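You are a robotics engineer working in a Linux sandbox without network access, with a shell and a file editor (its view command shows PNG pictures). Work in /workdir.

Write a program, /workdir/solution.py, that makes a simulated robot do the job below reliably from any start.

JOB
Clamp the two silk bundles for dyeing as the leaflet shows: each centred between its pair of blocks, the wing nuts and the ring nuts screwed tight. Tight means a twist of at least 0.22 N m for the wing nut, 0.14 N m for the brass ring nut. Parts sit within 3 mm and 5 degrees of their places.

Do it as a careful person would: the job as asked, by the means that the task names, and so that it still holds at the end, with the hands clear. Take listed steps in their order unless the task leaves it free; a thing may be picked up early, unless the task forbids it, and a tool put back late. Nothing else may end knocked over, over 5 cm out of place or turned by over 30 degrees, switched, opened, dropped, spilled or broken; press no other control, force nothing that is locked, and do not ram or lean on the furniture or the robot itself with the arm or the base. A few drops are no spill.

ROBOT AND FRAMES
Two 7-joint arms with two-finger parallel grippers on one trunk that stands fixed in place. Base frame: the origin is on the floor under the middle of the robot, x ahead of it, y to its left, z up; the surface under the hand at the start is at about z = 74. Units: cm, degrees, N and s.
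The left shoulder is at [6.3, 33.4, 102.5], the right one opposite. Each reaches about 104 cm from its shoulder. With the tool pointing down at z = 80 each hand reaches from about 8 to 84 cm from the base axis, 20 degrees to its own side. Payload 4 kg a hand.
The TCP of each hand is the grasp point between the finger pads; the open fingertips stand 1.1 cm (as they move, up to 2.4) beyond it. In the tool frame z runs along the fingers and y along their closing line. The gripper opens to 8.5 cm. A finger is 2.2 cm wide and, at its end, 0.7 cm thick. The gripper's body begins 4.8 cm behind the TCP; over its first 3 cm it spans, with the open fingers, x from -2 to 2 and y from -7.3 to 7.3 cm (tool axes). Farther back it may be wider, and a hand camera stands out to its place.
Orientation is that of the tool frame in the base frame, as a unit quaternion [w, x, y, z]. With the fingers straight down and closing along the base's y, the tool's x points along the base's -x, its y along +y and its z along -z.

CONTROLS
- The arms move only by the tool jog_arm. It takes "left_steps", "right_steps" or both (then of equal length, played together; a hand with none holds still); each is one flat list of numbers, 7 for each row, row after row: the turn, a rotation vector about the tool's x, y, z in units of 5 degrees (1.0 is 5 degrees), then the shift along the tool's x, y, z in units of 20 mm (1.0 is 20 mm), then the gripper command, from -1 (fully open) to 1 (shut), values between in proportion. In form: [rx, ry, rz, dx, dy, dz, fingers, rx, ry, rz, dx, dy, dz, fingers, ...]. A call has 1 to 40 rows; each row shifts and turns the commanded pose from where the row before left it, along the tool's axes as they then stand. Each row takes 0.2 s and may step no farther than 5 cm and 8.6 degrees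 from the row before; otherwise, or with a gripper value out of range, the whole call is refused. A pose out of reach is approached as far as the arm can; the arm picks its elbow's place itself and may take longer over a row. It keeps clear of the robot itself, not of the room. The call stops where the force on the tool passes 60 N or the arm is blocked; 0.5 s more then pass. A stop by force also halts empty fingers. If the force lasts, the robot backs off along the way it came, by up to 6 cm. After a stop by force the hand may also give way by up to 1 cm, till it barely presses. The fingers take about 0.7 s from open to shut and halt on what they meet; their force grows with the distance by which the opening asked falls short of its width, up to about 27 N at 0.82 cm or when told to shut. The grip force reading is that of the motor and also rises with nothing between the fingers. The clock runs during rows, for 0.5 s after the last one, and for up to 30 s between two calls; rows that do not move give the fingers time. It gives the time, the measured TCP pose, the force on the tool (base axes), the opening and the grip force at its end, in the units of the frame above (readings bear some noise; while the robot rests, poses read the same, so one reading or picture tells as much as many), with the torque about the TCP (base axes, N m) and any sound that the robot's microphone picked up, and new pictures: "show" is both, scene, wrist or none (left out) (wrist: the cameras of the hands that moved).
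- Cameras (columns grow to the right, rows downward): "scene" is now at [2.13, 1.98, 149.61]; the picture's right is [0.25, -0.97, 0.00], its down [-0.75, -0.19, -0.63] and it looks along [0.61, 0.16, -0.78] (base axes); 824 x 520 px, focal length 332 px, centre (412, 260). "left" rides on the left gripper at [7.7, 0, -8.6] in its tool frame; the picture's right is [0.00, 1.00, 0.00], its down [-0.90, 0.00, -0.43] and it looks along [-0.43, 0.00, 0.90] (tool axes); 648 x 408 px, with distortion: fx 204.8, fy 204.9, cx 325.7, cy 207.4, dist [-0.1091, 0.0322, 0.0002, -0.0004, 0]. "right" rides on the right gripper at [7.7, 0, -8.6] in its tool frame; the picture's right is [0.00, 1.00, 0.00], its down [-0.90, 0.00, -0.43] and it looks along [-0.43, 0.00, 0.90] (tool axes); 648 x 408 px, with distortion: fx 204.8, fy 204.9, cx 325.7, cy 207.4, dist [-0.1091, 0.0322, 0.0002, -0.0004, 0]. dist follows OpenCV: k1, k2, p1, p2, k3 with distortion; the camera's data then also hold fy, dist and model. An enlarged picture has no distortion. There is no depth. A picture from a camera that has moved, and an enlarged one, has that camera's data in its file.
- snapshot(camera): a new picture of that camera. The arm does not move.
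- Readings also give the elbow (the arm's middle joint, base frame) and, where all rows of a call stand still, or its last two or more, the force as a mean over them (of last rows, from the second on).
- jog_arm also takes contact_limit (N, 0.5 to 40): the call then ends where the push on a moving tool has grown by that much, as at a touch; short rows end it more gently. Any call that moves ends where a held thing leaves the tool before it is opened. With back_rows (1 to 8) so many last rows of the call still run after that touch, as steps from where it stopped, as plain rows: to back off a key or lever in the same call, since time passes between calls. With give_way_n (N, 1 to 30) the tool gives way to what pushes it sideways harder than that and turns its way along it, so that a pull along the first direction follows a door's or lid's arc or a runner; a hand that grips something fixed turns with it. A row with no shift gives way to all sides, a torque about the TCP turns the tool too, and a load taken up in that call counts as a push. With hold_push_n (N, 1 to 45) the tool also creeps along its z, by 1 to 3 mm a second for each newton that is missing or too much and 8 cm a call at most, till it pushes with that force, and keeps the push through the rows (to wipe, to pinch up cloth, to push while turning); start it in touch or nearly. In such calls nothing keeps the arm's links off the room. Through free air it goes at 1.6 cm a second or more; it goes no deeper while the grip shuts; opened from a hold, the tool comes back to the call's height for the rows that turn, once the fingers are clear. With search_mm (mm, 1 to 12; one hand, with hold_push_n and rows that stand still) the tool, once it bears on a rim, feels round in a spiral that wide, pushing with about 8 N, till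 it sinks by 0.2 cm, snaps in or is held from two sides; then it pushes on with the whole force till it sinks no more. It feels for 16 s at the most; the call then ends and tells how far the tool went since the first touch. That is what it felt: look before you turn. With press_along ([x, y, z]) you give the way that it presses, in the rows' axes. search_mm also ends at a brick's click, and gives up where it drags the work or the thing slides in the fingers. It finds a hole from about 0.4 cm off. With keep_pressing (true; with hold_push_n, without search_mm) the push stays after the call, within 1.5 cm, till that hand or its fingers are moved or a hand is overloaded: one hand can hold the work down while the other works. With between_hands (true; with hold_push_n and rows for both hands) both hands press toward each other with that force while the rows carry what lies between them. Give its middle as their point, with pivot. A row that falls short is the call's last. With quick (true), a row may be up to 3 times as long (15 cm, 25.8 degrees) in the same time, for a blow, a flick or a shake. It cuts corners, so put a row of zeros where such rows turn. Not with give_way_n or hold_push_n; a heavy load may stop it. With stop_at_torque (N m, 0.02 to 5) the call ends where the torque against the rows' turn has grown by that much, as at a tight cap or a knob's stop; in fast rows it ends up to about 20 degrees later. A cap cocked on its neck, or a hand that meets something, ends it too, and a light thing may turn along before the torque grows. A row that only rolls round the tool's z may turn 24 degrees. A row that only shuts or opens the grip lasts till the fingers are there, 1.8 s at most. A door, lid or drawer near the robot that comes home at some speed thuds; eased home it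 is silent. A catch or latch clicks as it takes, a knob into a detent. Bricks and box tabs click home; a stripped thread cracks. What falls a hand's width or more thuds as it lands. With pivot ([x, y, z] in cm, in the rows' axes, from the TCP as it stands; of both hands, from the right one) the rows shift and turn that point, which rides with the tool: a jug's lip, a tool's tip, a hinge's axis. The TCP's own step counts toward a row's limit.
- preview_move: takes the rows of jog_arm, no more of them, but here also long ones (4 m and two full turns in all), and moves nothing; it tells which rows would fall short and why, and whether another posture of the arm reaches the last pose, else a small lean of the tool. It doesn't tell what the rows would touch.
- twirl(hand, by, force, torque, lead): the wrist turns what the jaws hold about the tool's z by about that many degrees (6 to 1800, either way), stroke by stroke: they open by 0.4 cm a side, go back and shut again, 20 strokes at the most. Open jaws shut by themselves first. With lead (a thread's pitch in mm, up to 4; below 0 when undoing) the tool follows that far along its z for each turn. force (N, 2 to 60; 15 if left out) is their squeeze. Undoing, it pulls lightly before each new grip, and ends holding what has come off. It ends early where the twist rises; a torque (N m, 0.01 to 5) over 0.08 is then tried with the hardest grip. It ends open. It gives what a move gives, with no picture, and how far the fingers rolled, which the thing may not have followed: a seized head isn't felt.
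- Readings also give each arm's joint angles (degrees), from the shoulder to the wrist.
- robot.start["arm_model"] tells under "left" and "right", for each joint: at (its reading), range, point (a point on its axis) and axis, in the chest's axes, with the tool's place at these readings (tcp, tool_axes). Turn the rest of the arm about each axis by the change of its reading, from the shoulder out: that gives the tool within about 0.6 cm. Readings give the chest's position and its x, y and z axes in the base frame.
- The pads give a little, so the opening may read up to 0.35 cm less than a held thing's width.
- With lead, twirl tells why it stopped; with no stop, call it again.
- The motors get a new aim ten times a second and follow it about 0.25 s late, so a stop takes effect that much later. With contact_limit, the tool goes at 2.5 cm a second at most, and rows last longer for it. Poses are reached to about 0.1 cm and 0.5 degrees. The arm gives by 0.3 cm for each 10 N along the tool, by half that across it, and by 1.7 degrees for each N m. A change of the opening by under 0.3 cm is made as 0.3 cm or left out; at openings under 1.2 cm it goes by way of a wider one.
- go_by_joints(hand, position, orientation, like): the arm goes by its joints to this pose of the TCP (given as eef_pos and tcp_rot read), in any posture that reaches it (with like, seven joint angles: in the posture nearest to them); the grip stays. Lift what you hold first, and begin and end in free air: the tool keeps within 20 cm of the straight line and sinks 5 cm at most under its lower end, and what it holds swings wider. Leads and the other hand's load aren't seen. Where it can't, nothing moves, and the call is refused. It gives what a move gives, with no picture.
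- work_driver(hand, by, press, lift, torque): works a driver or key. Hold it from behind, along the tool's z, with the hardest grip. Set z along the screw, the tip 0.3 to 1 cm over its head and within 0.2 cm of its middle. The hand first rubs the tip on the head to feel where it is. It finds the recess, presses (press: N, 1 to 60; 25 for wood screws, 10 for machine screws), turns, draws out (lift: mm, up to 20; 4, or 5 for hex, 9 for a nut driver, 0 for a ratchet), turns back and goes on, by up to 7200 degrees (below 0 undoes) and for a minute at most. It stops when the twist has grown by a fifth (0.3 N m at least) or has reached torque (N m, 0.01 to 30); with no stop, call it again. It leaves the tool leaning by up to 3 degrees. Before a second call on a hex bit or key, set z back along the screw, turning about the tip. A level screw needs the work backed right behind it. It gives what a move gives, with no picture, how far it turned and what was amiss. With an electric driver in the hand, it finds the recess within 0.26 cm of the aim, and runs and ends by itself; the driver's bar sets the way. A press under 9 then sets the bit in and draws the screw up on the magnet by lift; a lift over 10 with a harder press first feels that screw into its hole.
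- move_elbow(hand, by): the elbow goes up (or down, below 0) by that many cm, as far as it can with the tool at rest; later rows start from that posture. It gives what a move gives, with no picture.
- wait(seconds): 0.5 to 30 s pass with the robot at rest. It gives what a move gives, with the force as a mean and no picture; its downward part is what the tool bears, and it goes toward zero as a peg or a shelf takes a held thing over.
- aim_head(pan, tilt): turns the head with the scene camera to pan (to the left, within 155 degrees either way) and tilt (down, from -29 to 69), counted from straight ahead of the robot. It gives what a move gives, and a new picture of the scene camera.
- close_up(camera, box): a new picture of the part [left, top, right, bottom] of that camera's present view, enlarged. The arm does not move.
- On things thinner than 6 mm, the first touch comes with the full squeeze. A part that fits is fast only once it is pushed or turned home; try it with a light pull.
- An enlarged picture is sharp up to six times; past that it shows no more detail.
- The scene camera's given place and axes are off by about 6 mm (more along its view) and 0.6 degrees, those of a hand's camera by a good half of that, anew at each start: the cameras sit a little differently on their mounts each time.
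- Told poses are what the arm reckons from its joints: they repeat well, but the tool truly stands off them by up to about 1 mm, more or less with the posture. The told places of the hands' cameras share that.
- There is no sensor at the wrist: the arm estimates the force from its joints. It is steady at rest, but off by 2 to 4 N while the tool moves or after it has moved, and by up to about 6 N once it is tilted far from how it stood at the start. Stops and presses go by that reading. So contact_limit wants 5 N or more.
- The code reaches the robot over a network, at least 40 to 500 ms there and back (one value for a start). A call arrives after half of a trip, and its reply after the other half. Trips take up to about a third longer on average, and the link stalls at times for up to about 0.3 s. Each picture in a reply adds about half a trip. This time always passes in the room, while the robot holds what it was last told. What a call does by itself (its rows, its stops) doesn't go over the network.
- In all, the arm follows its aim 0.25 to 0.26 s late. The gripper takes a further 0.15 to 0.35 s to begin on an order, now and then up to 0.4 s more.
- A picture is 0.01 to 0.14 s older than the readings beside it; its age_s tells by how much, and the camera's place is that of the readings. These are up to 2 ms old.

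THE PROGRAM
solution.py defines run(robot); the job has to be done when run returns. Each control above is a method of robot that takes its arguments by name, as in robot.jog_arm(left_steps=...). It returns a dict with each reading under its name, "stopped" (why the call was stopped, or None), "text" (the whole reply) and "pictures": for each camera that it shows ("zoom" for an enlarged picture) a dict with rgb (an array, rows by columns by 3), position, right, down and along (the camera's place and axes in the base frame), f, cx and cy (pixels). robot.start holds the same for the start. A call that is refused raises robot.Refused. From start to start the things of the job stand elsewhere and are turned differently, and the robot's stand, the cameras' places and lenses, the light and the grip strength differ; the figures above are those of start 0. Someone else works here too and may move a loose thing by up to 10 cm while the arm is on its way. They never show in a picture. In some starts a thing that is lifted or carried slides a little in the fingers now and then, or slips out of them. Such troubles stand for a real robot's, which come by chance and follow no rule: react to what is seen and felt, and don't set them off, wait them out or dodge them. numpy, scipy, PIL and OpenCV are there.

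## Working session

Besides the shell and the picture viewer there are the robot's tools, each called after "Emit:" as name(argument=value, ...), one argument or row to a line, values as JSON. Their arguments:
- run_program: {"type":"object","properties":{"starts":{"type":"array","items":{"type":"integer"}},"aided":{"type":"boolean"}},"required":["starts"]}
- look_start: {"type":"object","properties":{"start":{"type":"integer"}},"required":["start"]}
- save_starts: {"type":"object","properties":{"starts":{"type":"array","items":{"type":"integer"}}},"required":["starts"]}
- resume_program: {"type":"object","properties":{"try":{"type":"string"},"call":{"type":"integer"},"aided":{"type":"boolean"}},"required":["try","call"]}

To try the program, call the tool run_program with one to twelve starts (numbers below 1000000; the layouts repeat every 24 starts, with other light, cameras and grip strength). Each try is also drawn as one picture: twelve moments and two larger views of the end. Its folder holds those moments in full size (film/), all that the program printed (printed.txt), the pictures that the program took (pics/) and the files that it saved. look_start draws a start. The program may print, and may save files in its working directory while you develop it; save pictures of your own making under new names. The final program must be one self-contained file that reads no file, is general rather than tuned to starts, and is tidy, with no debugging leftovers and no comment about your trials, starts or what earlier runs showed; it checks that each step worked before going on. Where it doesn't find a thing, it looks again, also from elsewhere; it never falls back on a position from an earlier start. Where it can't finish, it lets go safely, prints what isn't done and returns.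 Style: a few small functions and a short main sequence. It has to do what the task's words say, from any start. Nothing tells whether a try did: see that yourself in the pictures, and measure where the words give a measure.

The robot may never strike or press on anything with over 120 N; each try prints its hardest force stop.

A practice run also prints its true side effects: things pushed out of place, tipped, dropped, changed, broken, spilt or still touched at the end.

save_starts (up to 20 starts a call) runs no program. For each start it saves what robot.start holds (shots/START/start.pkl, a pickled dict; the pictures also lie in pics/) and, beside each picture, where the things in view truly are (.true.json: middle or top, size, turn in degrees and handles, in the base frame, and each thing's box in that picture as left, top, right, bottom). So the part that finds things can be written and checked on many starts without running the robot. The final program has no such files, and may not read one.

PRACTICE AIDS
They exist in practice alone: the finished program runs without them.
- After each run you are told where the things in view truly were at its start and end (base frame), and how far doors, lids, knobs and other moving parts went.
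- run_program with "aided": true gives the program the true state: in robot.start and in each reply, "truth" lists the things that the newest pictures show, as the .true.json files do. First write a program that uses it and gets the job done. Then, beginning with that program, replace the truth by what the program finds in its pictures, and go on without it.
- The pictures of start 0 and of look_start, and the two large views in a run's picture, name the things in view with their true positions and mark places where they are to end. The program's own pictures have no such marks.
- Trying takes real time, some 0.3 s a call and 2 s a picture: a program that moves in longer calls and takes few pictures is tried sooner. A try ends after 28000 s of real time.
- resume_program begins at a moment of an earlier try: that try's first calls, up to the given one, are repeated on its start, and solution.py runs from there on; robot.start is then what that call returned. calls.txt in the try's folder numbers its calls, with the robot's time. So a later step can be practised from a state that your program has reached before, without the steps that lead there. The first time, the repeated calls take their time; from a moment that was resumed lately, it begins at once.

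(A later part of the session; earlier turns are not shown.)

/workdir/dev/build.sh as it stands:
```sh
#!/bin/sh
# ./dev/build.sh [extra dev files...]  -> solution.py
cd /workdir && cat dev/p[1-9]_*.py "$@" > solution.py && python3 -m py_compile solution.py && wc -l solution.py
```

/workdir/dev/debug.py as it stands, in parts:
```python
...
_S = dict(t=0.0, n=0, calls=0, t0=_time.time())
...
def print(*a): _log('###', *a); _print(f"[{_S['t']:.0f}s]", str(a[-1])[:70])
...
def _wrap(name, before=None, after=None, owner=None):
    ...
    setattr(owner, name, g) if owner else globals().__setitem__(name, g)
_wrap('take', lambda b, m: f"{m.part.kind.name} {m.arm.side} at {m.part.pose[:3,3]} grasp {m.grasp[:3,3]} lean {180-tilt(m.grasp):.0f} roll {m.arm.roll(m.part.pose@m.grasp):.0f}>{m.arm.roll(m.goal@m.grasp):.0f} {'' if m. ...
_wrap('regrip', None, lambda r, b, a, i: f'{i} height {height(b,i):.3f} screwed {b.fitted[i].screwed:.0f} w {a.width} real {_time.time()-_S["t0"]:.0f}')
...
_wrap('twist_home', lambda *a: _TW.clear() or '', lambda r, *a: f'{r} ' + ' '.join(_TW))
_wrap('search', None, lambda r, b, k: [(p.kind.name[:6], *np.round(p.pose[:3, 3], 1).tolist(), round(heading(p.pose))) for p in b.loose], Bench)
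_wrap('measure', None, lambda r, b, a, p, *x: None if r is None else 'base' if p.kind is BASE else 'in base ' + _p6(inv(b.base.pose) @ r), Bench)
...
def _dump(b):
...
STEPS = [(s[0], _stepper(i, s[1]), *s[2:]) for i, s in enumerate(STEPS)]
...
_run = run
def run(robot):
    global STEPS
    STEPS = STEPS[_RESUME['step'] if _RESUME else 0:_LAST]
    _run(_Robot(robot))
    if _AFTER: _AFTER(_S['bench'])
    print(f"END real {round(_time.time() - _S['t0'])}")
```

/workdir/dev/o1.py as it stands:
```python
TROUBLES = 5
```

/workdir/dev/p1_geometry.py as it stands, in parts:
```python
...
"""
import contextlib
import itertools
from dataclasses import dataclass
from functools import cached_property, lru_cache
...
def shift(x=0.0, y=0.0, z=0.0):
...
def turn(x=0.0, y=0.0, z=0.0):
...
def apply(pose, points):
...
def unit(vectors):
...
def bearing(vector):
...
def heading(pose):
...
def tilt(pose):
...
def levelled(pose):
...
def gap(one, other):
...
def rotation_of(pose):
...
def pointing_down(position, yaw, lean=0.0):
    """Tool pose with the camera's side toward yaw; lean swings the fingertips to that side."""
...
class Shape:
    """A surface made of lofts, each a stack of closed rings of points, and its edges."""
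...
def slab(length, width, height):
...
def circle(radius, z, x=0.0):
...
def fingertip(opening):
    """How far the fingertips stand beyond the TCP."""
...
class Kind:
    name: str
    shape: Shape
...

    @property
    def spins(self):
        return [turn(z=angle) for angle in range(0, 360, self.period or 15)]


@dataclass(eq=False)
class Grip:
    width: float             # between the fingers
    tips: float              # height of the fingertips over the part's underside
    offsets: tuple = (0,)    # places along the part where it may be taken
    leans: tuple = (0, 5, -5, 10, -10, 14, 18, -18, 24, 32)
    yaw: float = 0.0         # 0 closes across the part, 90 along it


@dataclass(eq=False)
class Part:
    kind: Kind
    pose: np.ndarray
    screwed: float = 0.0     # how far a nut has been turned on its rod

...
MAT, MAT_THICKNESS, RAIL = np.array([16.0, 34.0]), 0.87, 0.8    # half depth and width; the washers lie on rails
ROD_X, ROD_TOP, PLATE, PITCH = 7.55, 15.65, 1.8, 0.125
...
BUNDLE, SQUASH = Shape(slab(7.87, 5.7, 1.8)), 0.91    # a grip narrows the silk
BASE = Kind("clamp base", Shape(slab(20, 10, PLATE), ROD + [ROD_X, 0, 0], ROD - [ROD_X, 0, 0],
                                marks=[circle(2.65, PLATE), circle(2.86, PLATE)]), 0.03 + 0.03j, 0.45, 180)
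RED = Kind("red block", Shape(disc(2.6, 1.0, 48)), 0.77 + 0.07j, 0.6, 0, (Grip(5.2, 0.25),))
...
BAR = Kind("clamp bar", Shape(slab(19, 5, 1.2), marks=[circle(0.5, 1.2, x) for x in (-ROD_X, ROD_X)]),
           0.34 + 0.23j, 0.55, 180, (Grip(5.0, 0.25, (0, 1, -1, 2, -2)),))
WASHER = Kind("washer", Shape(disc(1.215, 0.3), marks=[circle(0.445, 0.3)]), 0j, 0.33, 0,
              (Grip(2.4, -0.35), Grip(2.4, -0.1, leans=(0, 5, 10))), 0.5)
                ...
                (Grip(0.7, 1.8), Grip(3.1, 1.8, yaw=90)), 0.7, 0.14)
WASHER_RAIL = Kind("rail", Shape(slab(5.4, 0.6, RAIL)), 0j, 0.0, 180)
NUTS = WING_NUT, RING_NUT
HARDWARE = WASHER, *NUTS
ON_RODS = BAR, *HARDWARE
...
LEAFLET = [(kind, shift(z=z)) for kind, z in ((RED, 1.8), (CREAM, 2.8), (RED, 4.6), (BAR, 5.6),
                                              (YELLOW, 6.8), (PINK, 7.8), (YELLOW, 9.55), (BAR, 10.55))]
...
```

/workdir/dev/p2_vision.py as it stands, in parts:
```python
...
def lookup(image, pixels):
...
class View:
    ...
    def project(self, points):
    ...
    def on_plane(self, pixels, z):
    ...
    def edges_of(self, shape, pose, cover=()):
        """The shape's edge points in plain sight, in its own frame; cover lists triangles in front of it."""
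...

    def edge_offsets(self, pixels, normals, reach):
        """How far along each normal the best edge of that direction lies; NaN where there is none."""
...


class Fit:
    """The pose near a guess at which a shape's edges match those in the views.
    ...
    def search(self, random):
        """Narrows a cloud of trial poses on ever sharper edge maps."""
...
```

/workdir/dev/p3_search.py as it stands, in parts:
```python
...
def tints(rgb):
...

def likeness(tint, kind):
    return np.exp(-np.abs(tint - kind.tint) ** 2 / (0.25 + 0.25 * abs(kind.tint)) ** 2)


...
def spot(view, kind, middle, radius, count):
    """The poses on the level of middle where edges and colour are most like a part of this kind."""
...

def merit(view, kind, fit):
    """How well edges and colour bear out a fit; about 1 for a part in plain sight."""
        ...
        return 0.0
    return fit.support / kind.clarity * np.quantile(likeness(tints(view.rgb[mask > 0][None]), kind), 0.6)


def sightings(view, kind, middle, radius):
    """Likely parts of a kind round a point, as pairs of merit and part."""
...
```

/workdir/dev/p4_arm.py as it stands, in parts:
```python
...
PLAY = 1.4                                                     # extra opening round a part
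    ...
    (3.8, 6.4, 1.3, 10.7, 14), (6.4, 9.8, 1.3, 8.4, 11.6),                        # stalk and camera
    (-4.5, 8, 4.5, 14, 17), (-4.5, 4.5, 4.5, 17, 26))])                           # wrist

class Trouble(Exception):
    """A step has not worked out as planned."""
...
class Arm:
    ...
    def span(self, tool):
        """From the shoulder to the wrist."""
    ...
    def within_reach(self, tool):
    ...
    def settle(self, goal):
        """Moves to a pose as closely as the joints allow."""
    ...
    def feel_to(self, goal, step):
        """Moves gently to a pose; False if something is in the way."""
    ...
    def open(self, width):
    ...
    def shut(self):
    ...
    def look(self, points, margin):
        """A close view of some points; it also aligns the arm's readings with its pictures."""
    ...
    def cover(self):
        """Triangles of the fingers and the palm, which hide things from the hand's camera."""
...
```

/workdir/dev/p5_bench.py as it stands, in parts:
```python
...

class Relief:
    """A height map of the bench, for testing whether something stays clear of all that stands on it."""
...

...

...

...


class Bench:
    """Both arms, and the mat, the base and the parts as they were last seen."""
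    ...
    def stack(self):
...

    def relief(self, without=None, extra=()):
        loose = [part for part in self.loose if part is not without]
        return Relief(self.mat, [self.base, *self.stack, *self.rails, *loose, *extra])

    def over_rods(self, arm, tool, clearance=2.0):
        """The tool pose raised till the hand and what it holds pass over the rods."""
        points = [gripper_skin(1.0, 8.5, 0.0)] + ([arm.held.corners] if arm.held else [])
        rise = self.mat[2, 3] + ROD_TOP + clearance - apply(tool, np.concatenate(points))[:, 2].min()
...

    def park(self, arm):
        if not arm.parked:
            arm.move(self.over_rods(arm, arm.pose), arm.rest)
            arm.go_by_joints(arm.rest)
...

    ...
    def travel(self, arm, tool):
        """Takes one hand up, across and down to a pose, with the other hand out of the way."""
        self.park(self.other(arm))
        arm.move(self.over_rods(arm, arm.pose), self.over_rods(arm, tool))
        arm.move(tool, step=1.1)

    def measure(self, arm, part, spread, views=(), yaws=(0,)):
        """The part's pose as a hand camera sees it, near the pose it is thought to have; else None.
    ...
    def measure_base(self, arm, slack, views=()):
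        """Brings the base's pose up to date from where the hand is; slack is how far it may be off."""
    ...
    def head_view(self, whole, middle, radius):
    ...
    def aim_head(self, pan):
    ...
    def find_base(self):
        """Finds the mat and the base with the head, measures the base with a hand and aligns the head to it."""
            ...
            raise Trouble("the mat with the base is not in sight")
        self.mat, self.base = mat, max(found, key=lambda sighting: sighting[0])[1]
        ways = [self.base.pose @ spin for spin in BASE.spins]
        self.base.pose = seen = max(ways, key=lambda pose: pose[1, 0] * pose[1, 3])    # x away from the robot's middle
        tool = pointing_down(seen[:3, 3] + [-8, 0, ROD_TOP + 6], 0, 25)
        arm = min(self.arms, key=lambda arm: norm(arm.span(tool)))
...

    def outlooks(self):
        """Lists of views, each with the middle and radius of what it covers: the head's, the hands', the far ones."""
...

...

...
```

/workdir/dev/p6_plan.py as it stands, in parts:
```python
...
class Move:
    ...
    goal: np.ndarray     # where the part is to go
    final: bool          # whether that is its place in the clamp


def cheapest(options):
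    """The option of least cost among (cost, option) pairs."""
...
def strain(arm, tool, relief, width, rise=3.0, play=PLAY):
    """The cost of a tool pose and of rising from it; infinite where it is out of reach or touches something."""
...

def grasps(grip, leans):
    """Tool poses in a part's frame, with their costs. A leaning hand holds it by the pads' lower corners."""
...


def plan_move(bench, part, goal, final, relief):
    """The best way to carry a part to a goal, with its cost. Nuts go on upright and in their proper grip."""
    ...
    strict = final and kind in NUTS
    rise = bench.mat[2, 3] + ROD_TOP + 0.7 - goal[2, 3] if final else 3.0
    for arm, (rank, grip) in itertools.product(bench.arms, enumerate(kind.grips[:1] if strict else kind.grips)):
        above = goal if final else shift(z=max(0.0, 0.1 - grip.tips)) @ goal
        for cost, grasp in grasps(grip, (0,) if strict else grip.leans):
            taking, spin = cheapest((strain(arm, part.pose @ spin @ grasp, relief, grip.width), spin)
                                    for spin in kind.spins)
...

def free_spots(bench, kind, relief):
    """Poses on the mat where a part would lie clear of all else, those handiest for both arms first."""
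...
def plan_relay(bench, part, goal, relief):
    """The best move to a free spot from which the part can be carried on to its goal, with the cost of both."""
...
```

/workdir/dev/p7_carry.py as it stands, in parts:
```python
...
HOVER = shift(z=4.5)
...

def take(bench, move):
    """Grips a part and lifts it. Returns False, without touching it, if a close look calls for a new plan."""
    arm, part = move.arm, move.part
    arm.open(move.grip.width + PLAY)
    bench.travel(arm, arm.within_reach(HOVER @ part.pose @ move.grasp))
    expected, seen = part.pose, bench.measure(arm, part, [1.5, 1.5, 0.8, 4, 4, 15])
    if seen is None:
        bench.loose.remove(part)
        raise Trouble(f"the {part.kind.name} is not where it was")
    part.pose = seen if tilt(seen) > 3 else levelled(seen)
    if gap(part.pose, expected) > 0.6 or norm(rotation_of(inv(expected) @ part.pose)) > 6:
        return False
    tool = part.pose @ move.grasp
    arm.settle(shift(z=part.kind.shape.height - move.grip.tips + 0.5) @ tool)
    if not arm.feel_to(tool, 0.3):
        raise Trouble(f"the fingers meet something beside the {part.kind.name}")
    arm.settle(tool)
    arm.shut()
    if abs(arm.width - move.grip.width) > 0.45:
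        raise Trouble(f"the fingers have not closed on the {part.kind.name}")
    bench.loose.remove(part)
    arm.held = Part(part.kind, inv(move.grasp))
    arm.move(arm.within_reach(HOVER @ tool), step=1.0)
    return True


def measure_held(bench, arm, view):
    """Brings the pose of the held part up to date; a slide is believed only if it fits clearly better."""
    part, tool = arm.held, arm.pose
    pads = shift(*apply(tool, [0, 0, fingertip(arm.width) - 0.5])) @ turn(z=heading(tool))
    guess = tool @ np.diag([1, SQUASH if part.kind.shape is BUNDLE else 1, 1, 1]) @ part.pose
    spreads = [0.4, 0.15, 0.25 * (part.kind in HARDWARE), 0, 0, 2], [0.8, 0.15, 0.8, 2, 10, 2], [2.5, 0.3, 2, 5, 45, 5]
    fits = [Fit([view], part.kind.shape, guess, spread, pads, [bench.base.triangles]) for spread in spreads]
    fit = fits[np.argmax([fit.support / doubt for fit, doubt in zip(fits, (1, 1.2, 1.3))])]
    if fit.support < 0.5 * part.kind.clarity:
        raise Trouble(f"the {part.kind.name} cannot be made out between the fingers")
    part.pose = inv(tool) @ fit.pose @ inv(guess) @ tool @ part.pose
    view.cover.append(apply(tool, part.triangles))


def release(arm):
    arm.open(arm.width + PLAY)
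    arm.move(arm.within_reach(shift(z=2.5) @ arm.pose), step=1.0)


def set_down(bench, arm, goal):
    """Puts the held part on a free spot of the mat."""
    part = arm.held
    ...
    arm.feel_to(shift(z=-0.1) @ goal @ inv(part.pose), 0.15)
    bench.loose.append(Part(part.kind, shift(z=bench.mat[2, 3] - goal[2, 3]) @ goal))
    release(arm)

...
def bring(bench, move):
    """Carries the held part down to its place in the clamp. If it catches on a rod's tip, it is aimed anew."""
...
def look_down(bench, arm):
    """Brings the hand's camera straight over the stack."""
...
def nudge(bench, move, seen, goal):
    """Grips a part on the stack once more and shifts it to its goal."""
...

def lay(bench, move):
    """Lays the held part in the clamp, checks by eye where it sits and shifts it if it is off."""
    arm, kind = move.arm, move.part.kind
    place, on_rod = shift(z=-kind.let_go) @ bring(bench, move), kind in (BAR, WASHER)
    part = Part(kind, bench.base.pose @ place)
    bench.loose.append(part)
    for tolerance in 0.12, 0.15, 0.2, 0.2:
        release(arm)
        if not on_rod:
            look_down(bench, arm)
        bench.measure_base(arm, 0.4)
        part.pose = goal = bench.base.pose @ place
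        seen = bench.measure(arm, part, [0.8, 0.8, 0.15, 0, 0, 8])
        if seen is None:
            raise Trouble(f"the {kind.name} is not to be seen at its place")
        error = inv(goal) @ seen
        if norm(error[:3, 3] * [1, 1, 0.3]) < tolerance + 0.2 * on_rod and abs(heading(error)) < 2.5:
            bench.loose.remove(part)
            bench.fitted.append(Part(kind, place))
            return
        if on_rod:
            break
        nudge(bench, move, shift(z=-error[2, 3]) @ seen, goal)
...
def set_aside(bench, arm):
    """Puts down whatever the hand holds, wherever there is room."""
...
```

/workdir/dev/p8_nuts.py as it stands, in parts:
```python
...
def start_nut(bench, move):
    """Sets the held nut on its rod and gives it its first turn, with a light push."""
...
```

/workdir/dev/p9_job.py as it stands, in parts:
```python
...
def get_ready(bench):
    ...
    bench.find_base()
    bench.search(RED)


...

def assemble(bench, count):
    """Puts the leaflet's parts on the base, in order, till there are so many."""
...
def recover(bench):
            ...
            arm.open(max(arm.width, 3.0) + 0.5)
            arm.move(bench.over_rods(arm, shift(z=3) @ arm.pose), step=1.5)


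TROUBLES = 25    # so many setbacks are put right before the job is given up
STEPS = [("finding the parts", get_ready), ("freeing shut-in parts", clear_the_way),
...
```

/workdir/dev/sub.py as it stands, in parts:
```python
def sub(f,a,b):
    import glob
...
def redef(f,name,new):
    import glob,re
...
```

View /tmp/m.png

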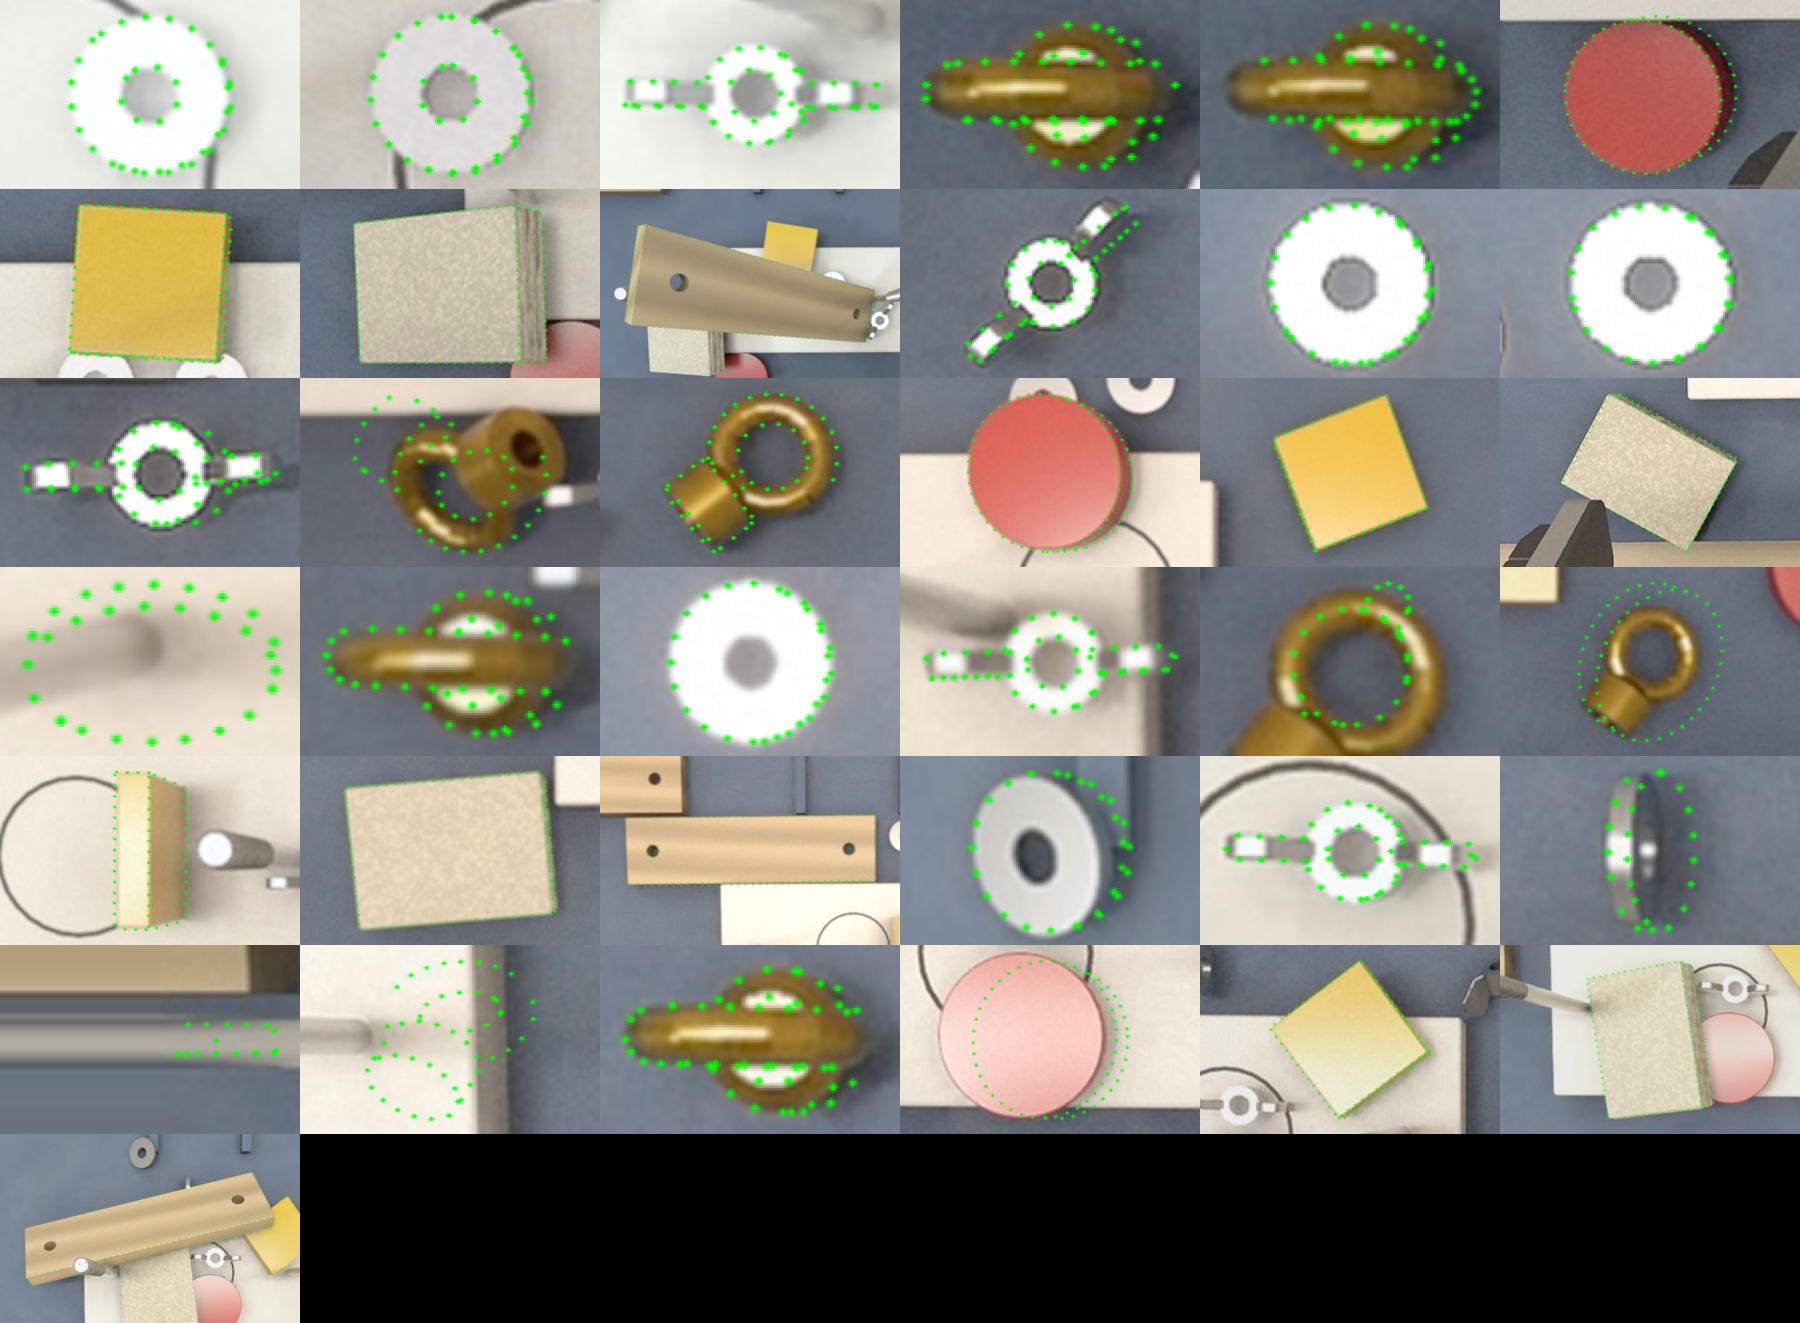

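```bash
cd /workdir; cat > /tmp/e.py <<'E'
exec(open('/workdir/dev/sub.py').read())
sub('p1','import contextlib\n','import contextlib\nimport copy\n')
sub('p1','from dataclasses','from collections import Counter\nfrom dataclasses')
sub('p1','''WASHER_RAIL = Kind("rail", Shape(slab(5.4, 0.6, RAIL)), 0j, 0.0, 180)
''','''WASHER_RAIL = Kind("rail", Shape(slab(5.4, 0.6, RAIL)), 0j, 0.0, 180)
BOARD = Kind("mat", Shape(slab(*2 * MAT, MAT_THICKNESS) - [0, 0, MAT_THICKNESS]), 0j, 0.0, 180)
''')
sub('p1','''    @property
    def triangles(self):''','''    @property
    def centre(self):
        return apply(self.pose, [0, 0, self.kind.shape.height / 2])

    @property
    def triangles(self):''')
sub('p2','''    def edge_offsets(self''','''    def overlooking(self, parts, mat):
        """A copy without the edges of these parts, of the fingers and of the leaflet behind the mat."""
        pixels = np.dstack(np.meshgrid(*map(np.arange, self.size)))
        mask = (apply(inv(mat), self.on_plane(pixels, mat[2, 3]))[..., 0] < MAT[0] + 1.5).astype(np.float32)
        for point in np.concatenate([apply(p.pose, self.edges_of(p.kind.shape, p.pose)[0]) for p in parts]):
            reach = int(0.35 * self.f / norm(point - self.pose[:3, 3]) + 0.8)
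            cv2.circle(mask, np.round(self.project(point)).astype(int).tolist(), reach, 0, -1)
        for triangle in itertools.chain(*self.cover):
            cv2.fillConvexPoly(mask, np.round(self.project(triangle)).astype(np.int32), 0)
        view = copy.copy(self)
        view.gradients = [gradient * mask[..., None] for gradient in self.gradients]
        view.directions = self.directions * mask[..., None]
        return view

    def edge_offsets(self''')
redef('p3','likeness','''
def likeness(tint, kind, glare=0.0):
    """From 0 to 1; glare tells how much a colour counts that is only half as strong."""
    plain, faded = (np.exp(-np.abs(t - kind.tint) ** 2 / (0.25 + 0.25 * abs(kind.tint)) ** 2) for t in (tint, 2 * tint))
    return np.maximum(plain, glare * faded)
''')
sub('p3','def merit(view, kind, fit):','def merit(view, kind, fit, glare=0.0):')
sub('p3','[None]), kind), 0.6)','[None]), kind, glare), 0.6)')
open('/workdir/dev/p3_search.py','a').write('''

def strangers(views, kind, middle):
    """The points in space round middle at which the views agree best on edges of the kind's colour."""
    steps, size = np.arange(-22, 22, 0.5), min(norm([kind.shape.radius, kind.shape.height / 2]), 6)
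    points = np.stack(np.meshgrid(steps, steps, np.arange(0, ROD_TOP + 2, 0.5)), -1) + middle
    score = 0
    for view in views:
        edges = np.minimum(sum((gradient ** 2).mean(2) for gradient in view.gradients) / 60, 1)
        edges *= cv2.dilate(likeness(tints(cv2.blur(view.rgb, (3, 3))), kind, 0.8), np.ones((5, 5)))
        density = cv2.GaussianBlur(edges, (0, 0), 0.75 * size * view.f / norm(middle - view.pose[:3, 3]))
        score += np.sqrt(lookup(density, view.project(points).reshape(len(steps), -1, 2))).reshape(points.shape[:3])
    peaks = score == maximum_filter(score, (9, 9, 21))
    return points[peaks][np.argsort(-score[peaks])[:2]]


def fit_any_way_up(views, kind, centre):
    """The pose of a part near a point, whichever way it has come to rest."""
    def fit(pose, share):
        spread = share * np.r_[np.array([0.4, 0.4, 0.8]) * kind.shape.radius, 35, 35, 35]
        return Fit(views, kind.shape, pose, spread, shift(*Part(kind, pose).centre), tries=1)

    turns = [(0, 0, yaw) for yaw in range(0, kind.period or 1, 45)]
    turns += list(Rotation.random(60 if kind in NUTS else 24, 0).as_rotvec(degrees=True))
    fits = [fit(shift(*centre) @ turn(*angles) @ shift(z=-kind.shape.height / 2), 1.0) for angles in turns]
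    for count in 8, 3:
        fits = sorted(fits, key=lambda one: -one.support)[:count]
        fits += [fit(one.pose, 0.7) for one in fits]
    pose = max(fits, key=lambda one: one.support).pose
    return pose @ shift(z=kind.shape.height) @ turn(x=180) if tilt(pose) > 90 and kind not in NUTS else pose


def fit_at_rest(views, part, cover):
    """A closer fit of a part found any way up; it is taken to be level unless a slant fits clearly better."""
    pivot, shape, yaw = shift(*part.centre), part.kind.shape, 8 * (part.kind.period > 0)
    level = pivot @ turn(z=heading(part.pose)) @ shift(z=-shape.height / 2)
    slanted = Fit(views, shape, part.pose, [0.4, 0.4, 0.8, 15, 15, 15], pivot, cover)
    flat = Fit(views, shape, level, [0.4, 0.4, 0.8, 0, 0, yaw], pivot, cover)
    return slanted if slanted.support > 1.15 * flat.support else flat
''')
sub('p4','(-4.5, 4.5, 4.5, 17, 26)','(-4.5, 4.5, 4.5, 17, 33)')
sub('p5','''    def relief(self, without=None, extra=()):
        loose = [part for part in self.loose if part is not without]
        return Relief(self.mat, [self.base, *self.stack, *self.rails, *loose, *extra])

    def over_rods(self, arm, tool, clearance=2.0):
        """The tool pose raised till the hand and what it holds pass over the rods."""
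''','''    @property
    def things(self):
        return [self.base, *self.stack, *self.rails, *self.loose]

    def relief(self, without=None, extra=()):
        return Relief(self.mat, [part for part in [*self.things, *extra] if part is not without])

    def missing(self):
        """The kinds of the parts that are still needed and whose whereabouts are not known."""
        needed = Counter(kind for kind, _ in LEAFLET[len(self.fitted):])
        return list((needed - Counter(part.kind for part in self.loose)).elements())

    def astray(self, part):
        """Whether a loose part has fallen over, or lies on the base or on another part."""
        return tilt(part.pose) > 8 or (part.pose - self.mat)[2, 3] > 0.6 + RAIL * (part.kind is WASHER)

    def over_rods(self, arm, tool, clearance):
        """The tool pose raised till the hand and what it holds are this far over the rods."""
''')
sub('p5','''    def park(self, arm):
        if not arm.parked:
            arm.move(self.over_rods(arm, arm.pose), arm.rest)''','''    def aloft(self, arm, tool):
        """The tool pose raised so far that the hand can travel over everything on the bench."""
        tallest = max(part.corners[:, 2].max() for part in self.things) - self.base.corners[:, 2].max()
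        return self.over_rods(arm, tool, 2.0 + tallest)

    def park(self, arm):
        if not arm.parked:
            arm.move(self.aloft(arm, arm.pose) if self.base else arm.pose, arm.rest)''')
sub('p5','arm.move(self.over_rods(arm, arm.pose), self.over_rods(arm, tool))','arm.move(self.aloft(arm, arm.pose), self.aloft(arm, tool))')
sub('p5','''        self.mat, self.base = mat, max(found, key=lambda sighting: sighting[0])[1]
        ways = [self.base.pose @ spin for spin in BASE.spins]
        self.base.pose = seen = max(ways, key=lambda pose: pose[1, 0] * pose[1, 3])    # x away from the robot's middle
''','''        seen = max(found, key=lambda sighting: sighting[0])[1].pose
        outward = self.base.pose[:3, 0] if self.fitted else seen[:3, 3] * [0, 1, 0]
        seen = max((seen @ spin for spin in BASE.spins), key=lambda pose: pose[:3, 0] @ outward)
        self.mat, self.base = mat, Part(BASE, seen)
''')
redef('p5','outlooks','''
    def head_sightings(self, kinds, spots):
        """The parts of some kinds that the head sees lying flat round spots in the mat's frame, clearest first."""
        whole, found = self.aim_head(5), []
        for middle in apply(self.mat, spots):
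            view = self.head_view(whole, middle, 24).overlooking(self.things, self.mat @ shift(x=3))
            for kind in dict.fromkeys(kinds):
                found += sightings(view, kind, middle + [0, 0, RAIL * (kind is WASHER)], 23)
        return [part for _, part in sorted(found, key=lambda sighting: -sighting[0])]

    def take_stock(self):
        """Notes the parts as they have been laid out on the mat."""
        self.loose, self.rails = [], []
        for part in self.head_sightings(self.missing(), ON_MAT):
            room = all(gap(p.pose, part.pose) > 0.6 * min(p.kind.shape.radius + part.kind.shape.radius, 6)
                       for p in self.loose)
            if room and part.kind in self.missing():
                self.loose.append(Part(part.kind, part.pose if tilt(part.pose) > 3 else levelled(part.pose)))
        self.rails = [Part(WASHER_RAIL, shift(*(part.pose - self.mat)[:2, 3]) @ self.mat)
                      for part in self.loose if part.kind is WASHER]

    def survey(self, point, margin):
        """Looks at a point and a margin round it from three sides with the nearer hand; the arm and its views."""
        height = self.mat[2, 3] + ROD_TOP + 7
        tools = [pointing_down([*point[:2] + side, height], 0, 22) for side in ((-3, -8), (-13, 0), (-3, 8))]
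        arm, views = min(self.arms, key=lambda arm: abs(norm(arm.span(tools[1])) - 45)), []
        arm.open(8.5)
        for tool in tools:
            self.travel(arm, arm.within_reach(tool))
            views.append(arm.look(point[None], margin))
        return arm, views

    def leads(self, kind, near):
        """Points at which a missing part may be: round a given one, where the head sees it, anywhere on the mat."""
        def round_about(point):
            middle = np.r_[point[:2], self.mat[2, 3]]
            return strangers(self.unexplained(self.survey(middle, 18)[1]), kind, middle)

        yield from round_about(near)
        for spots in ON_MAT, BESIDE_MAT:
            yield from [part.centre for part in self.head_sightings([kind], spots)[:2]]
        for point in apply(self.mat, [(-3, 0, 0), (-3, -26, 0), (-3, 26, 0)]):
            yield from round_about(point)

    def unexplained(self, views):
        return [view.overlooking([Part(BOARD, self.mat), *self.things], self.mat) for view in views]
''')
redef('p5','search','''
    def find(self, kind, near):
        """Searches for a missing part, beginning round a point, and notes how it lies."""
        for lead in self.leads(kind, near):
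            views = self.survey(lead, 1.3 * kind.shape.radius + 3)[1]
            part = Part(kind, fit_any_way_up(self.unexplained(views), kind, lead))
            fit = fit_at_rest(views, part, [p.triangles for p in self.things if gap(p.pose, part.pose) < 20])
            known = any(p.kind is kind and norm(p.centre - part.centre) < 1.5 for p in self.things)
            if not known and max(merit(view, kind, fit, 0.9) for view in views) > 0.65:
                self.loose.append(Part(kind, fit.pose))
                return
''')
sub('p5','class Relief:','''ON_MAT = (0, 19, 0), (0, -19, 0)
BESIDE_MAT = [(x, y, -MAT_THICKNESS) for x, y in ((-30, 22), (-30, -22), (0, 55), (0, -55))]


class Relief:''')
# planning
sub('p6','''    final: bool          # whether that is its place in the clamp
''','''    final: bool = False  # whether that is its place in the clamp
''')
sub('p6','''    rise = bench.mat[2, 3] + ROD_TOP + 0.7 - goal[2, 3] if final else 3.0
''','''    lift, rise = headroom(bench, part), headroom(bench, Part(kind, goal))
''')
sub('p6','relief, grip.width), spin)','relief, grip.width, lift), spin)')
sub('p6','def grasps(grip, leans):','''def headroom(bench, part):
    """How far a part has to go straight up or down: on the base, past the rods."""
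    return bench.mat[2, 3] + ROD_TOP + 0.7 - part.pose[2, 3] if gap(part.pose * [[1], [1], [0], [1]], bench.base.pose * [[1], [1], [0], [1]]) < 11 and bench.astray(part) else 3.0


def grasps(grip, leans):''')
redef('p6','headroom','''
def headroom(bench, part):
    """How far a part has to go straight up or down: on the base, past the rods."""
    on_base = bench.astray(part) and norm((part.pose - bench.base.pose)[:2, 3]) < 11
    return ROD_TOP + 0.7 - (part.pose - bench.mat)[2, 3] if on_base else 3.0
''')
redef('p6','plan','''
def rescue_grasps(part):
    """Grips that close level on a part however it lies, each with its cost and the tool in the part's frame."""
    axes = [(part.pose @ turn(z=angle))[:3, 0] for angle in range(0, 180, 90 if part.kind.period else 30)]
    for axis, side in itertools.product([a for a in [*axes, part.pose[:3, 2]] if abs(a[2]) < 0.95], (0, 180)):
        frame = turn(z=bearing(axis) + side)
        corners = apply(inv(frame), part.corners)
        one, other = (corners[abs(corners[:, 1] - end) < 0.3].mean(0) for end in np.sort(corners[:, 1])[[0, -1]])
        width = round(np.ptp(corners[:, 1]), 1)
        skew = min(norm((one - other)[::2]) / width, 1.0)
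        offsets = (0, 3, -3, 6, -6) if part.kind is BAR else (0,)
        for offset, depth in itertools.product(offsets if 0.7 < width < 8 else (), (0.8, 0.3)):
            tips = max(corners[:, 2].min() - 0.05, min(one[2], other[2]) - depth)
            grip = Grip(width, 0.0, leans=(0, 15, -15, 30, -30, -42, 45, 55, 63))
            origin = shift(offset) @ inv(part.pose) @ frame @ shift(*(one + other)[:2] / 2, tips)
            for cost, grasp in grasps(grip, grip.leans):
                yield cost / 2 + 12 * skew + abs(offset) - 4 * depth, grip, origin @ grasp


def resting(part, spot_pose, slant):
    """The pose of a part on a spot when it is tipped the way it is now, but by this angle."""
    attitude = turn(*slant * unit(np.cross(part.pose[2, :3], [0, 0, 1])))
    corners = apply(attitude, part.kind.shape.corners)
    return spot_pose @ shift(*-corners.mean(0)[:2], -corners[:, 2].min()) @ attitude


def plan_righting(bench, part, relief, spots, slants):
    """The best move that puts a fallen part on one of the spots at one of the slants, the flatter the better."""
    holds = [(cost + strain(arm, part.pose @ grasp, relief, grip.width, headroom(bench, part)), arm, grip, grasp)
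             for cost, grip, grasp in rescue_grasps(part) for arm in bench.arms]
    best = np.inf, None
    for slant, pose in itertools.product(slants, spots):
        goal = resting(part, pose, slant)
        for cost, arm, grip, grasp in holds:
            if cost + slant / 5 < best[0]:
                tool = shift(z=0.1) @ goal @ grasp
                cost += slant / 5 + (180 - tilt(tool)) / 16 + strain(arm, tool, relief, grip.width)
                best = cheapest([best, (cost, Move(arm, part, grip, grasp, goal))])
    return best


def plan_rescue(bench, part, relief):
    """A move that leaves a fallen part where it drops upright; failing that, where it can be righted from."""
    spots = [pose @ spin for pose in itertools.islice(free_spots(bench, part.kind, relief), 0, 45, 3)
             for spin in part.kind.spins[::1 if part.kind.period else 3]]
    slants = (0, 20) if part.kind in NUTS else (0, 25, 55)
    best = plan_righting(bench, part, relief, spots, slants)
    for pose in spots if best[0] == np.inf else ():
        cost, move = plan_righting(bench, part, relief, [pose], [tilt(part.pose)])
        if cost < best[0]:
            cost += plan_righting(bench, Part(part.kind, move.goal), relief, spots, slants)[0]
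            best = cheapest([best, (cost, move)])
    return best


def plan(bench, parts, goal):
    """The next move that brings one of the parts toward the goal. Strays go by way of a free spot."""
    reliefs = [(part, bench.relief(part)) for part in parts]
    moves = [plan_move(bench, part, goal, True, relief) for part, relief in reliefs if not bench.astray(part)]
    if cheapest(moves)[0] > 9:
        moves += [plan_relay(bench, part, goal, relief) for part, relief in reliefs if tilt(part.pose) < 8]
    if cheapest(moves)[0] == np.inf:
        moves += [plan_rescue(bench, part, relief) for part, relief in reliefs]
    cost, move = cheapest(moves)
    if cost == np.inf:
        bench.loose.remove(parts[0])
        raise Trouble(f"neither hand can get at the {parts[0].kind.name}")
    return move
''')
redef('p7','take','''
def take(bench, move):
    """Grips a part and lifts it. Returns False, without touching it, if a close look calls for a new plan."""
    arm, part = move.arm, move.part
    arm.open(move.grip.width + PLAY)
    bench.travel(arm, arm.within_reach(HOVER @ part.pose @ move.grasp))
    usual = move.grip in part.kind.grips
    expected, seen = part.pose, bench.measure(arm, part, [1.5, 1.5, 0.8, 4, 4, 15] if usual else [0.4] * 3 + [3] * 3)
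    bench.loose.remove(part)
    if seen is None:
        raise Trouble(f"the {part.kind.name} is not where it was")
    part.pose = seen if tilt(seen) > 3 else levelled(seen)
    if usual and (gap(part.pose, expected) > 0.6 or norm(rotation_of(inv(expected) @ part.pose)) > 6):
        bench.loose.append(part)
        return False
    tool = part.pose @ move.grasp
    tips = apply(tool, [(x, 0, fingertip(move.grip.width)) for x in (-1, 1)])[:, 2].min()
    arm.settle(shift(z=min(part.corners[:, 2].max() - tips + 0.5, 3.0)) @ tool)
    if not arm.feel_to(tool, 0.3):
        raise Trouble(f"the fingers meet something beside the {part.kind.name}")
    arm.settle(tool)
    arm.shut()
    if arm.width < 0.25 or usual and abs(arm.width - move.grip.width) > 0.45:
        raise Trouble(f"the fingers have not closed on the {part.kind.name}")
    arm.held = Part(part.kind, inv(move.grasp))
    arm.move(arm.within_reach(HOVER @ tool), step=1.0)
    return True
''')
redef('p7','measure_held','''
def measure_held(bench, arm, view):
    """Brings the pose of the held part up to date; a slide is believed only if it fits clearly better.

    Silk is narrowed by the grip, and a slight droop of it is left out of account.
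    """
    part, tool, silk = arm.held, arm.pose, arm.held.kind.shape is BUNDLE
    pads = shift(*apply(tool, [0, 0, fingertip(arm.width) - 0.5])) @ turn(z=heading(tool))
    guess = tool @ np.diag([1, SQUASH if silk else 1, 1, 1]) @ part.pose
    spreads = ([0.4, 0.15, 0.25 * (part.kind in HARDWARE), 0, 0, 2], [0.8, 0.15, 0.8, 2, 0 if silk else 10, 2],
               [2.5, 0.3, 2, 5, 45, 5])
    fits = [Fit([view], part.kind.shape, guess, spread, pads, [bench.base.triangles]) for spread in spreads]
    doubts = 1, 1.2, 1.8 if silk and tilt(inv(guess) @ fits[2].pose) < 6 else 1.3
    fit = fits[np.argmax([fit.support / doubt for fit, doubt in zip(fits, doubts)])]
    if fit.support < 0.5 * part.kind.clarity:
        raise Trouble(f"the {part.kind.name} cannot be made out between the fingers")
    part.pose = inv(tool) @ fit.pose @ inv(guess) @ tool @ part.pose
    view.cover.append(apply(tool, part.triangles))
''')
sub('p7','''    bench.loose.append(Part(part.kind, shift(z=bench.mat[2, 3] - goal[2, 3]) @ goal))
''','''    if tilt(goal) < 3:
        bench.loose.append(Part(part.kind, shift(z=bench.mat[2, 3] - goal[2, 3]) @ goal))
''')
sub('p7','"""Puts the held part on a free spot of the mat."""','"""Puts the held part on a free spot of the mat. One that is let go aslant has to be looked for again."""')
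redef('p7','lay','''
def lay(bench, move):
    """Lays the held part in the clamp, checks by eye where it sits and shifts it if it is off."""
    arm, kind = move.arm, move.part.kind
    place, on_rod = shift(z=-kind.let_go) @ bring(bench, move), kind in ON_RODS
    for tolerance in 0.12, 0.15, 0.2, 0.2:
        release(arm)
        if not on_rod:
            look_down(bench, arm)
        bench.measure_base(arm, 0.4)
        goal = bench.base.pose @ place
        seen = bench.measure(arm, Part(kind, goal), [0.8, 0.8, 0.15, 0, 0, 8])
        if seen is None:
            raise Trouble(f"the {kind.name} is not to be seen at its place")
        if sits(seen, goal, tolerance + 0.2 * on_rod):
            bench.fitted.append(Part(kind, place))
            return
        if on_rod:
            break
        nudge(bench, move, shift(z=(goal - seen)[2, 3]) @ seen, goal)
    raise Trouble(f"the {kind.name} lies off its place")
''')
sub('p7','def lay(bench, move):','''def sits(seen, goal, tolerance):
    error = inv(goal) @ seen
    return norm(error[:3, 3] * [1, 1, 0.3]) < tolerance and abs(heading(error)) < 2.5


def lay(bench, move):''')
sub('p8','arm.move(bench.over_rods(arm, shift(z=3) @ arm.pose), step=1.5)','arm.move(bench.aloft(arm, arm.pose), step=1.5)')
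sub('p9','''    bench.search(RED)
''','''    bench.take_stock()
    for kind in bench.missing():
        bench.find(kind, bench.base.centre)
''')
redef('p9','assemble','''
def goal_for(bench, kind):
    """Where the next part of a kind is to be let go."""
    place = next(place for wanted, place in LEAFLET[len(bench.fitted):] if wanted is kind)
    return bench.base.pose @ shift(z=kind.let_go) @ place


def assemble(bench, count):
    """Puts the leaflet's parts on the base, in order, till there are so many."""
    for _ in range(8 * count):
        if len(bench.fitted) >= count:
            return
        kind = LEAFLET[len(bench.fitted)][0]
        parts = [part for part in bench.loose if part.kind is kind]
        if not parts:
            raise Trouble(f"no {kind.name} is to be seen")
        move = plan(bench, parts, goal_for(bench, kind))
        if not take(bench, move):
            continue
        if not move.final:
            set_down(bench, move.arm, move.goal)
        elif kind in NUTS:
            start_nut(bench, move)
        else:
            lay(bench, move)
    raise Trouble("the stack does not grow")
''')
redef('p9','recover','''
def free_hand(bench, arm):
    if arm.held:
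        set_aside(bench, arm)
    else:
        arm.open(max(arm.width, 2.6) + 0.8)
    arm.move(bench.aloft(arm, arm.pose), step=1.5)


def check_clamp(bench):
    """Measures the base anew. A block or bundle that has been knocked off the top counts as missing again."""
    arm, views = bench.survey(bench.base.centre, 12)
    try:
        for slack in 2.0, 0.5:
            bench.measure_base(arm, slack, views[:2])
    except Trouble:
        bench.find_base()
    while bench.fitted and bench.fitted[-1].kind not in ON_RODS:
        top = bench.stack[-1]
        seen = bench.measure(arm, top, [0.8, 0.8, 0.15, 0, 0, 8], views)
        if seen is not None and sits(seen, top.pose, 0.22):
            return
        bench.fitted.pop()


def on_its_rod(bench, part):
    """Whether the part that is due next has dropped onto its rod."""
    kind, place = LEAFLET[len(bench.fitted)]
    error = inv(bench.base.pose @ place) @ part.pose
    return (part.kind is kind and kind in ON_RODS and tilt(error) < 8 and norm(error[:2, 3]) < 0.5
            and abs(error[2, 3]) < 0.5 + kind.let_go * (kind in NUTS))


def clear_strays(bench, near):
    """Finds the missing parts, and moves those that lie on something or have fallen over to free spots."""
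    for _ in range(8):
        for kind in bench.missing():
            bench.find(kind, near)
        stray = max(filter(bench.astray, bench.loose), key=lambda part: part.centre[2], default=None)
        if stray is None:
            return
        if on_its_rod(bench, stray):
            place = LEAFLET[len(bench.fitted)][1]
            bench.fitted.append(Part(stray.kind, levelled(inv(bench.base.pose) @ stray.pose)))
            bench.fitted[-1].pose[:2, 3] = place[:2, 3]
            bench.loose.remove(stray)
            continue
        move = plan(bench, [stray], goal_for(bench, stray.kind))
        if take(bench, move):
            set_down(bench, move.arm, move.goal)
            near = move.goal[:3, 3]
    raise Trouble("a part will not lie flat")


def recover(bench):
    """After a trouble: empties the hands, finds what has been lost, clears it away and checks the clamp."""
    busy = [arm for arm in bench.arms if not arm.parked]
    near = busy[0].pose[:3, 3] if busy else bench.base.centre
    for arm in busy:
        free_hand(bench, arm)
    look_at_base(bench)
    clear_strays(bench, near)
    while not top_sits(bench):
        bench.fitted.pop()
        clear_strays(bench, bench.base.centre)
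''')
redef('p9','check_clamp','''
def look_at_base(bench):
    """Measures the base anew from three sides, or finds it again; the arm and its views."""
    arm, views = bench.survey(bench.base.centre, 12)
    try:
        for slack in 2.0, 0.5:
            bench.measure_base(arm, slack, views[:2])
    except Trouble:
        bench.find_base()
        raise
    return arm, views


def top_sits(bench):
    """Whether the block or bundle on top of the stack, if there is one, is still in its place."""
    if not bench.fitted or bench.fitted[-1].kind in ON_RODS:
        return True
    arm, views = look_at_base(bench)
    seen = bench.measure(arm, bench.stack[-1], [0.8, 0.8, 0.15, 0, 0, 8], views)
    return seen is not None and sits(seen, bench.stack[-1].pose, 0.22)
''')
s=open('/workdir/dev/p9_job.py').read(); j=s.index('def run(')
s=s[:j]+'''def run(robot):
    bench, steps, troubles, upset = Bench(robot), list(STEPS), Counter(), False
    while steps and max(troubles.values(), default=0) < PATIENCE:
        _, action, *arguments = steps[0]
        try:
            if upset and action is not get_ready:
                recover(bench)
            action(bench, *arguments)
            steps, upset = steps[1:], False
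        except (Trouble, robot.Refused) as trouble:
            print("Trouble:", trouble)
            troubles[str(trouble).split(":")[0]] += 1
            upset = True
    for arm in bench.arms:
        with contextlib.suppress(Trouble, robot.Refused):
            if bench.base and not arm.parked:
                free_hand(bench, arm)
            bench.park(arm)
    print("Not done: " + "; ".join(step[0] for step in steps) if steps else "The clamp is built and tight.")
'''
s=s.replace('TROUBLES = 25    # so many setbacks are put right before the job is given up','PATIENCE = 6    # the job is given up when the same trouble has come so many times')
open('/workdir/dev/p9_job.py','w').write(s)
sub('debug',"_wrap('search', None, lambda r, b, k:","""_wrap('find', lambda b, k, near: f'{k.name} near {near}', lambda r, b, k, near: f'{b.loose[-1].kind.name if b.loose else None} {b.loose and b.loose[-1].centre} tilt {b.loose and round(tilt(b.loose[-1].pose))} missing {[k.name for k in b.missing()]} ' + str([(t['centre'], t['tilt']) for t in _S.get('truth') or [] if k.name.split()[0] in t['name'] and k.name.split()[-1] in t['name']]), Bench)
_wrap('fit_any_way_up', None, lambda r, v, k, c: f'lead {c} -> {Part(k, r).centre} tilt {tilt(r):.0f}')
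_wrap('recover', lambda b: _dump(b))
_wrap('take_stock', None, lambda r, b:""")
sub('debug',"'RELAY '+str(m.goal[:2,3])}","'RELAY '+str(m.goal[:2,3])+f' tilt {tilt(m.part.pose):.0f}>{tilt(m.goal):.0f} hand {180-tilt(m.part.pose@m.grasp):.0f}>{180-tilt(m.goal@m.grasp):.0f} w {m.grip.width}'}")
E
python3 /tmp/e.py; echo "PATIENCE = 3" > dev/o1.py; dev/build.sh dev/debug.py dev/o1.py; grep -n "over_rods" dev/p*.py | cut -c1-150; python3 --version; ls shots | wc -l; sed -n 1,60p dev/t8.py
```

```text
1697 solution.py
dev/p5_bench.py:62:    def over_rods(self, arm, tool, clearance):
dev/p5_bench.py:71:        return self.over_rods(arm, tool, 2.0 + tallest)
dev/p7_carry.py:93:        bench.travel(arm, bench.over_rods(arm, tool @ shift(y=-6), 2.5))
dev/p7_carry.py:96:    bench.travel(arm, bench.over_rods(arm, tool @ aside, 2.5))
dev/p7_carry.py:98:    arm.move(bench.over_rods(arm, tool, 2.0 if kind in ON_RODS else 1.0))
dev/p7_carry.py:120:    tool = bench.over_rods(arm, arm.pose, 1.0)
Python 3.13.15
28
exec(open('/workdir/dev/t1.py').read().split("if __name__=='__main__'")[0])
def load(run,n):
    d=pickle.load(open(f'/workdir/runs/{run}/f{n:03d}.pkl','rb')); vs=[]
    for j,f,c,p,*cv in d['views']:
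        v=View.__new__(View); v.cover=cv[0] if cv else []; v.rgb=cv2.imdecode(j,1); v.f,v.centre,v.pose=f,c,p; v.size=np.array(v.rgb.shape[1::-1]); vs.append(v)
    d['views']=vs; return d
def tune(make,p,Fs,steps=(.1,.05,.02)):
    def score(p,keep=False):
        sh=make(**p); tot=[]
        for F in Fs:
            G=Fit.__new__(Fit); G.views,G.shape,G.cover,G.spread,G.frame=F.views,sh,F.cover,F.spread,F.frame; G.local=F.local
            s,m=G.refine(getattr(F,'m',None) if hasattr(F,'m') else F.m0); tot.append(s)
            if keep: F.pose=G.poses(m)[0]; F.shape=sh; F.m=m; F.support=s
        return np.mean(tot)
    for F in Fs:
        T=inv(F.frame)@F.pose@inv(F.local); F.m0=np.r_[T[:3,3],rotation_of(T)]/np.maximum(F.spread,1e-9)*(F.spread>0)
    best=score(p,True); print(best)
    for st in steps:
        for it in range(2):
            for k in p:
                for s in (1,-1):
                    while True:
                        q=dict(p); q[k]+=s*st; sc=score(q)
                        if sc>best: p,best=q,sc
                        else: break
            best=score(p,True)
    print({k:round(v,3) for k,v in p.items()},best)
    return p
if __name__=='__main__':
    mk=lambda L,W,H:Shape(slab(L,W,H))
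    for ns,z in ([13],74.86),([37],74.86),([38],74.86),([19],77.67),([34],77.67),([20],77.67):
        Fs=[]
        for n in ns:
            d=load('014_start113',n); g=levelled(d['pose']); g[2,3]=z
            Fs.append(Fit(d['views'],mk(8,5.7,1.8),g,[.6,.6,0,0,0,3],cover=d['cover']))
        tune(mk,dict(L=8,W=5.7,H=1.8),Fs); print([F.pose[:3,3] for F in Fs])
```

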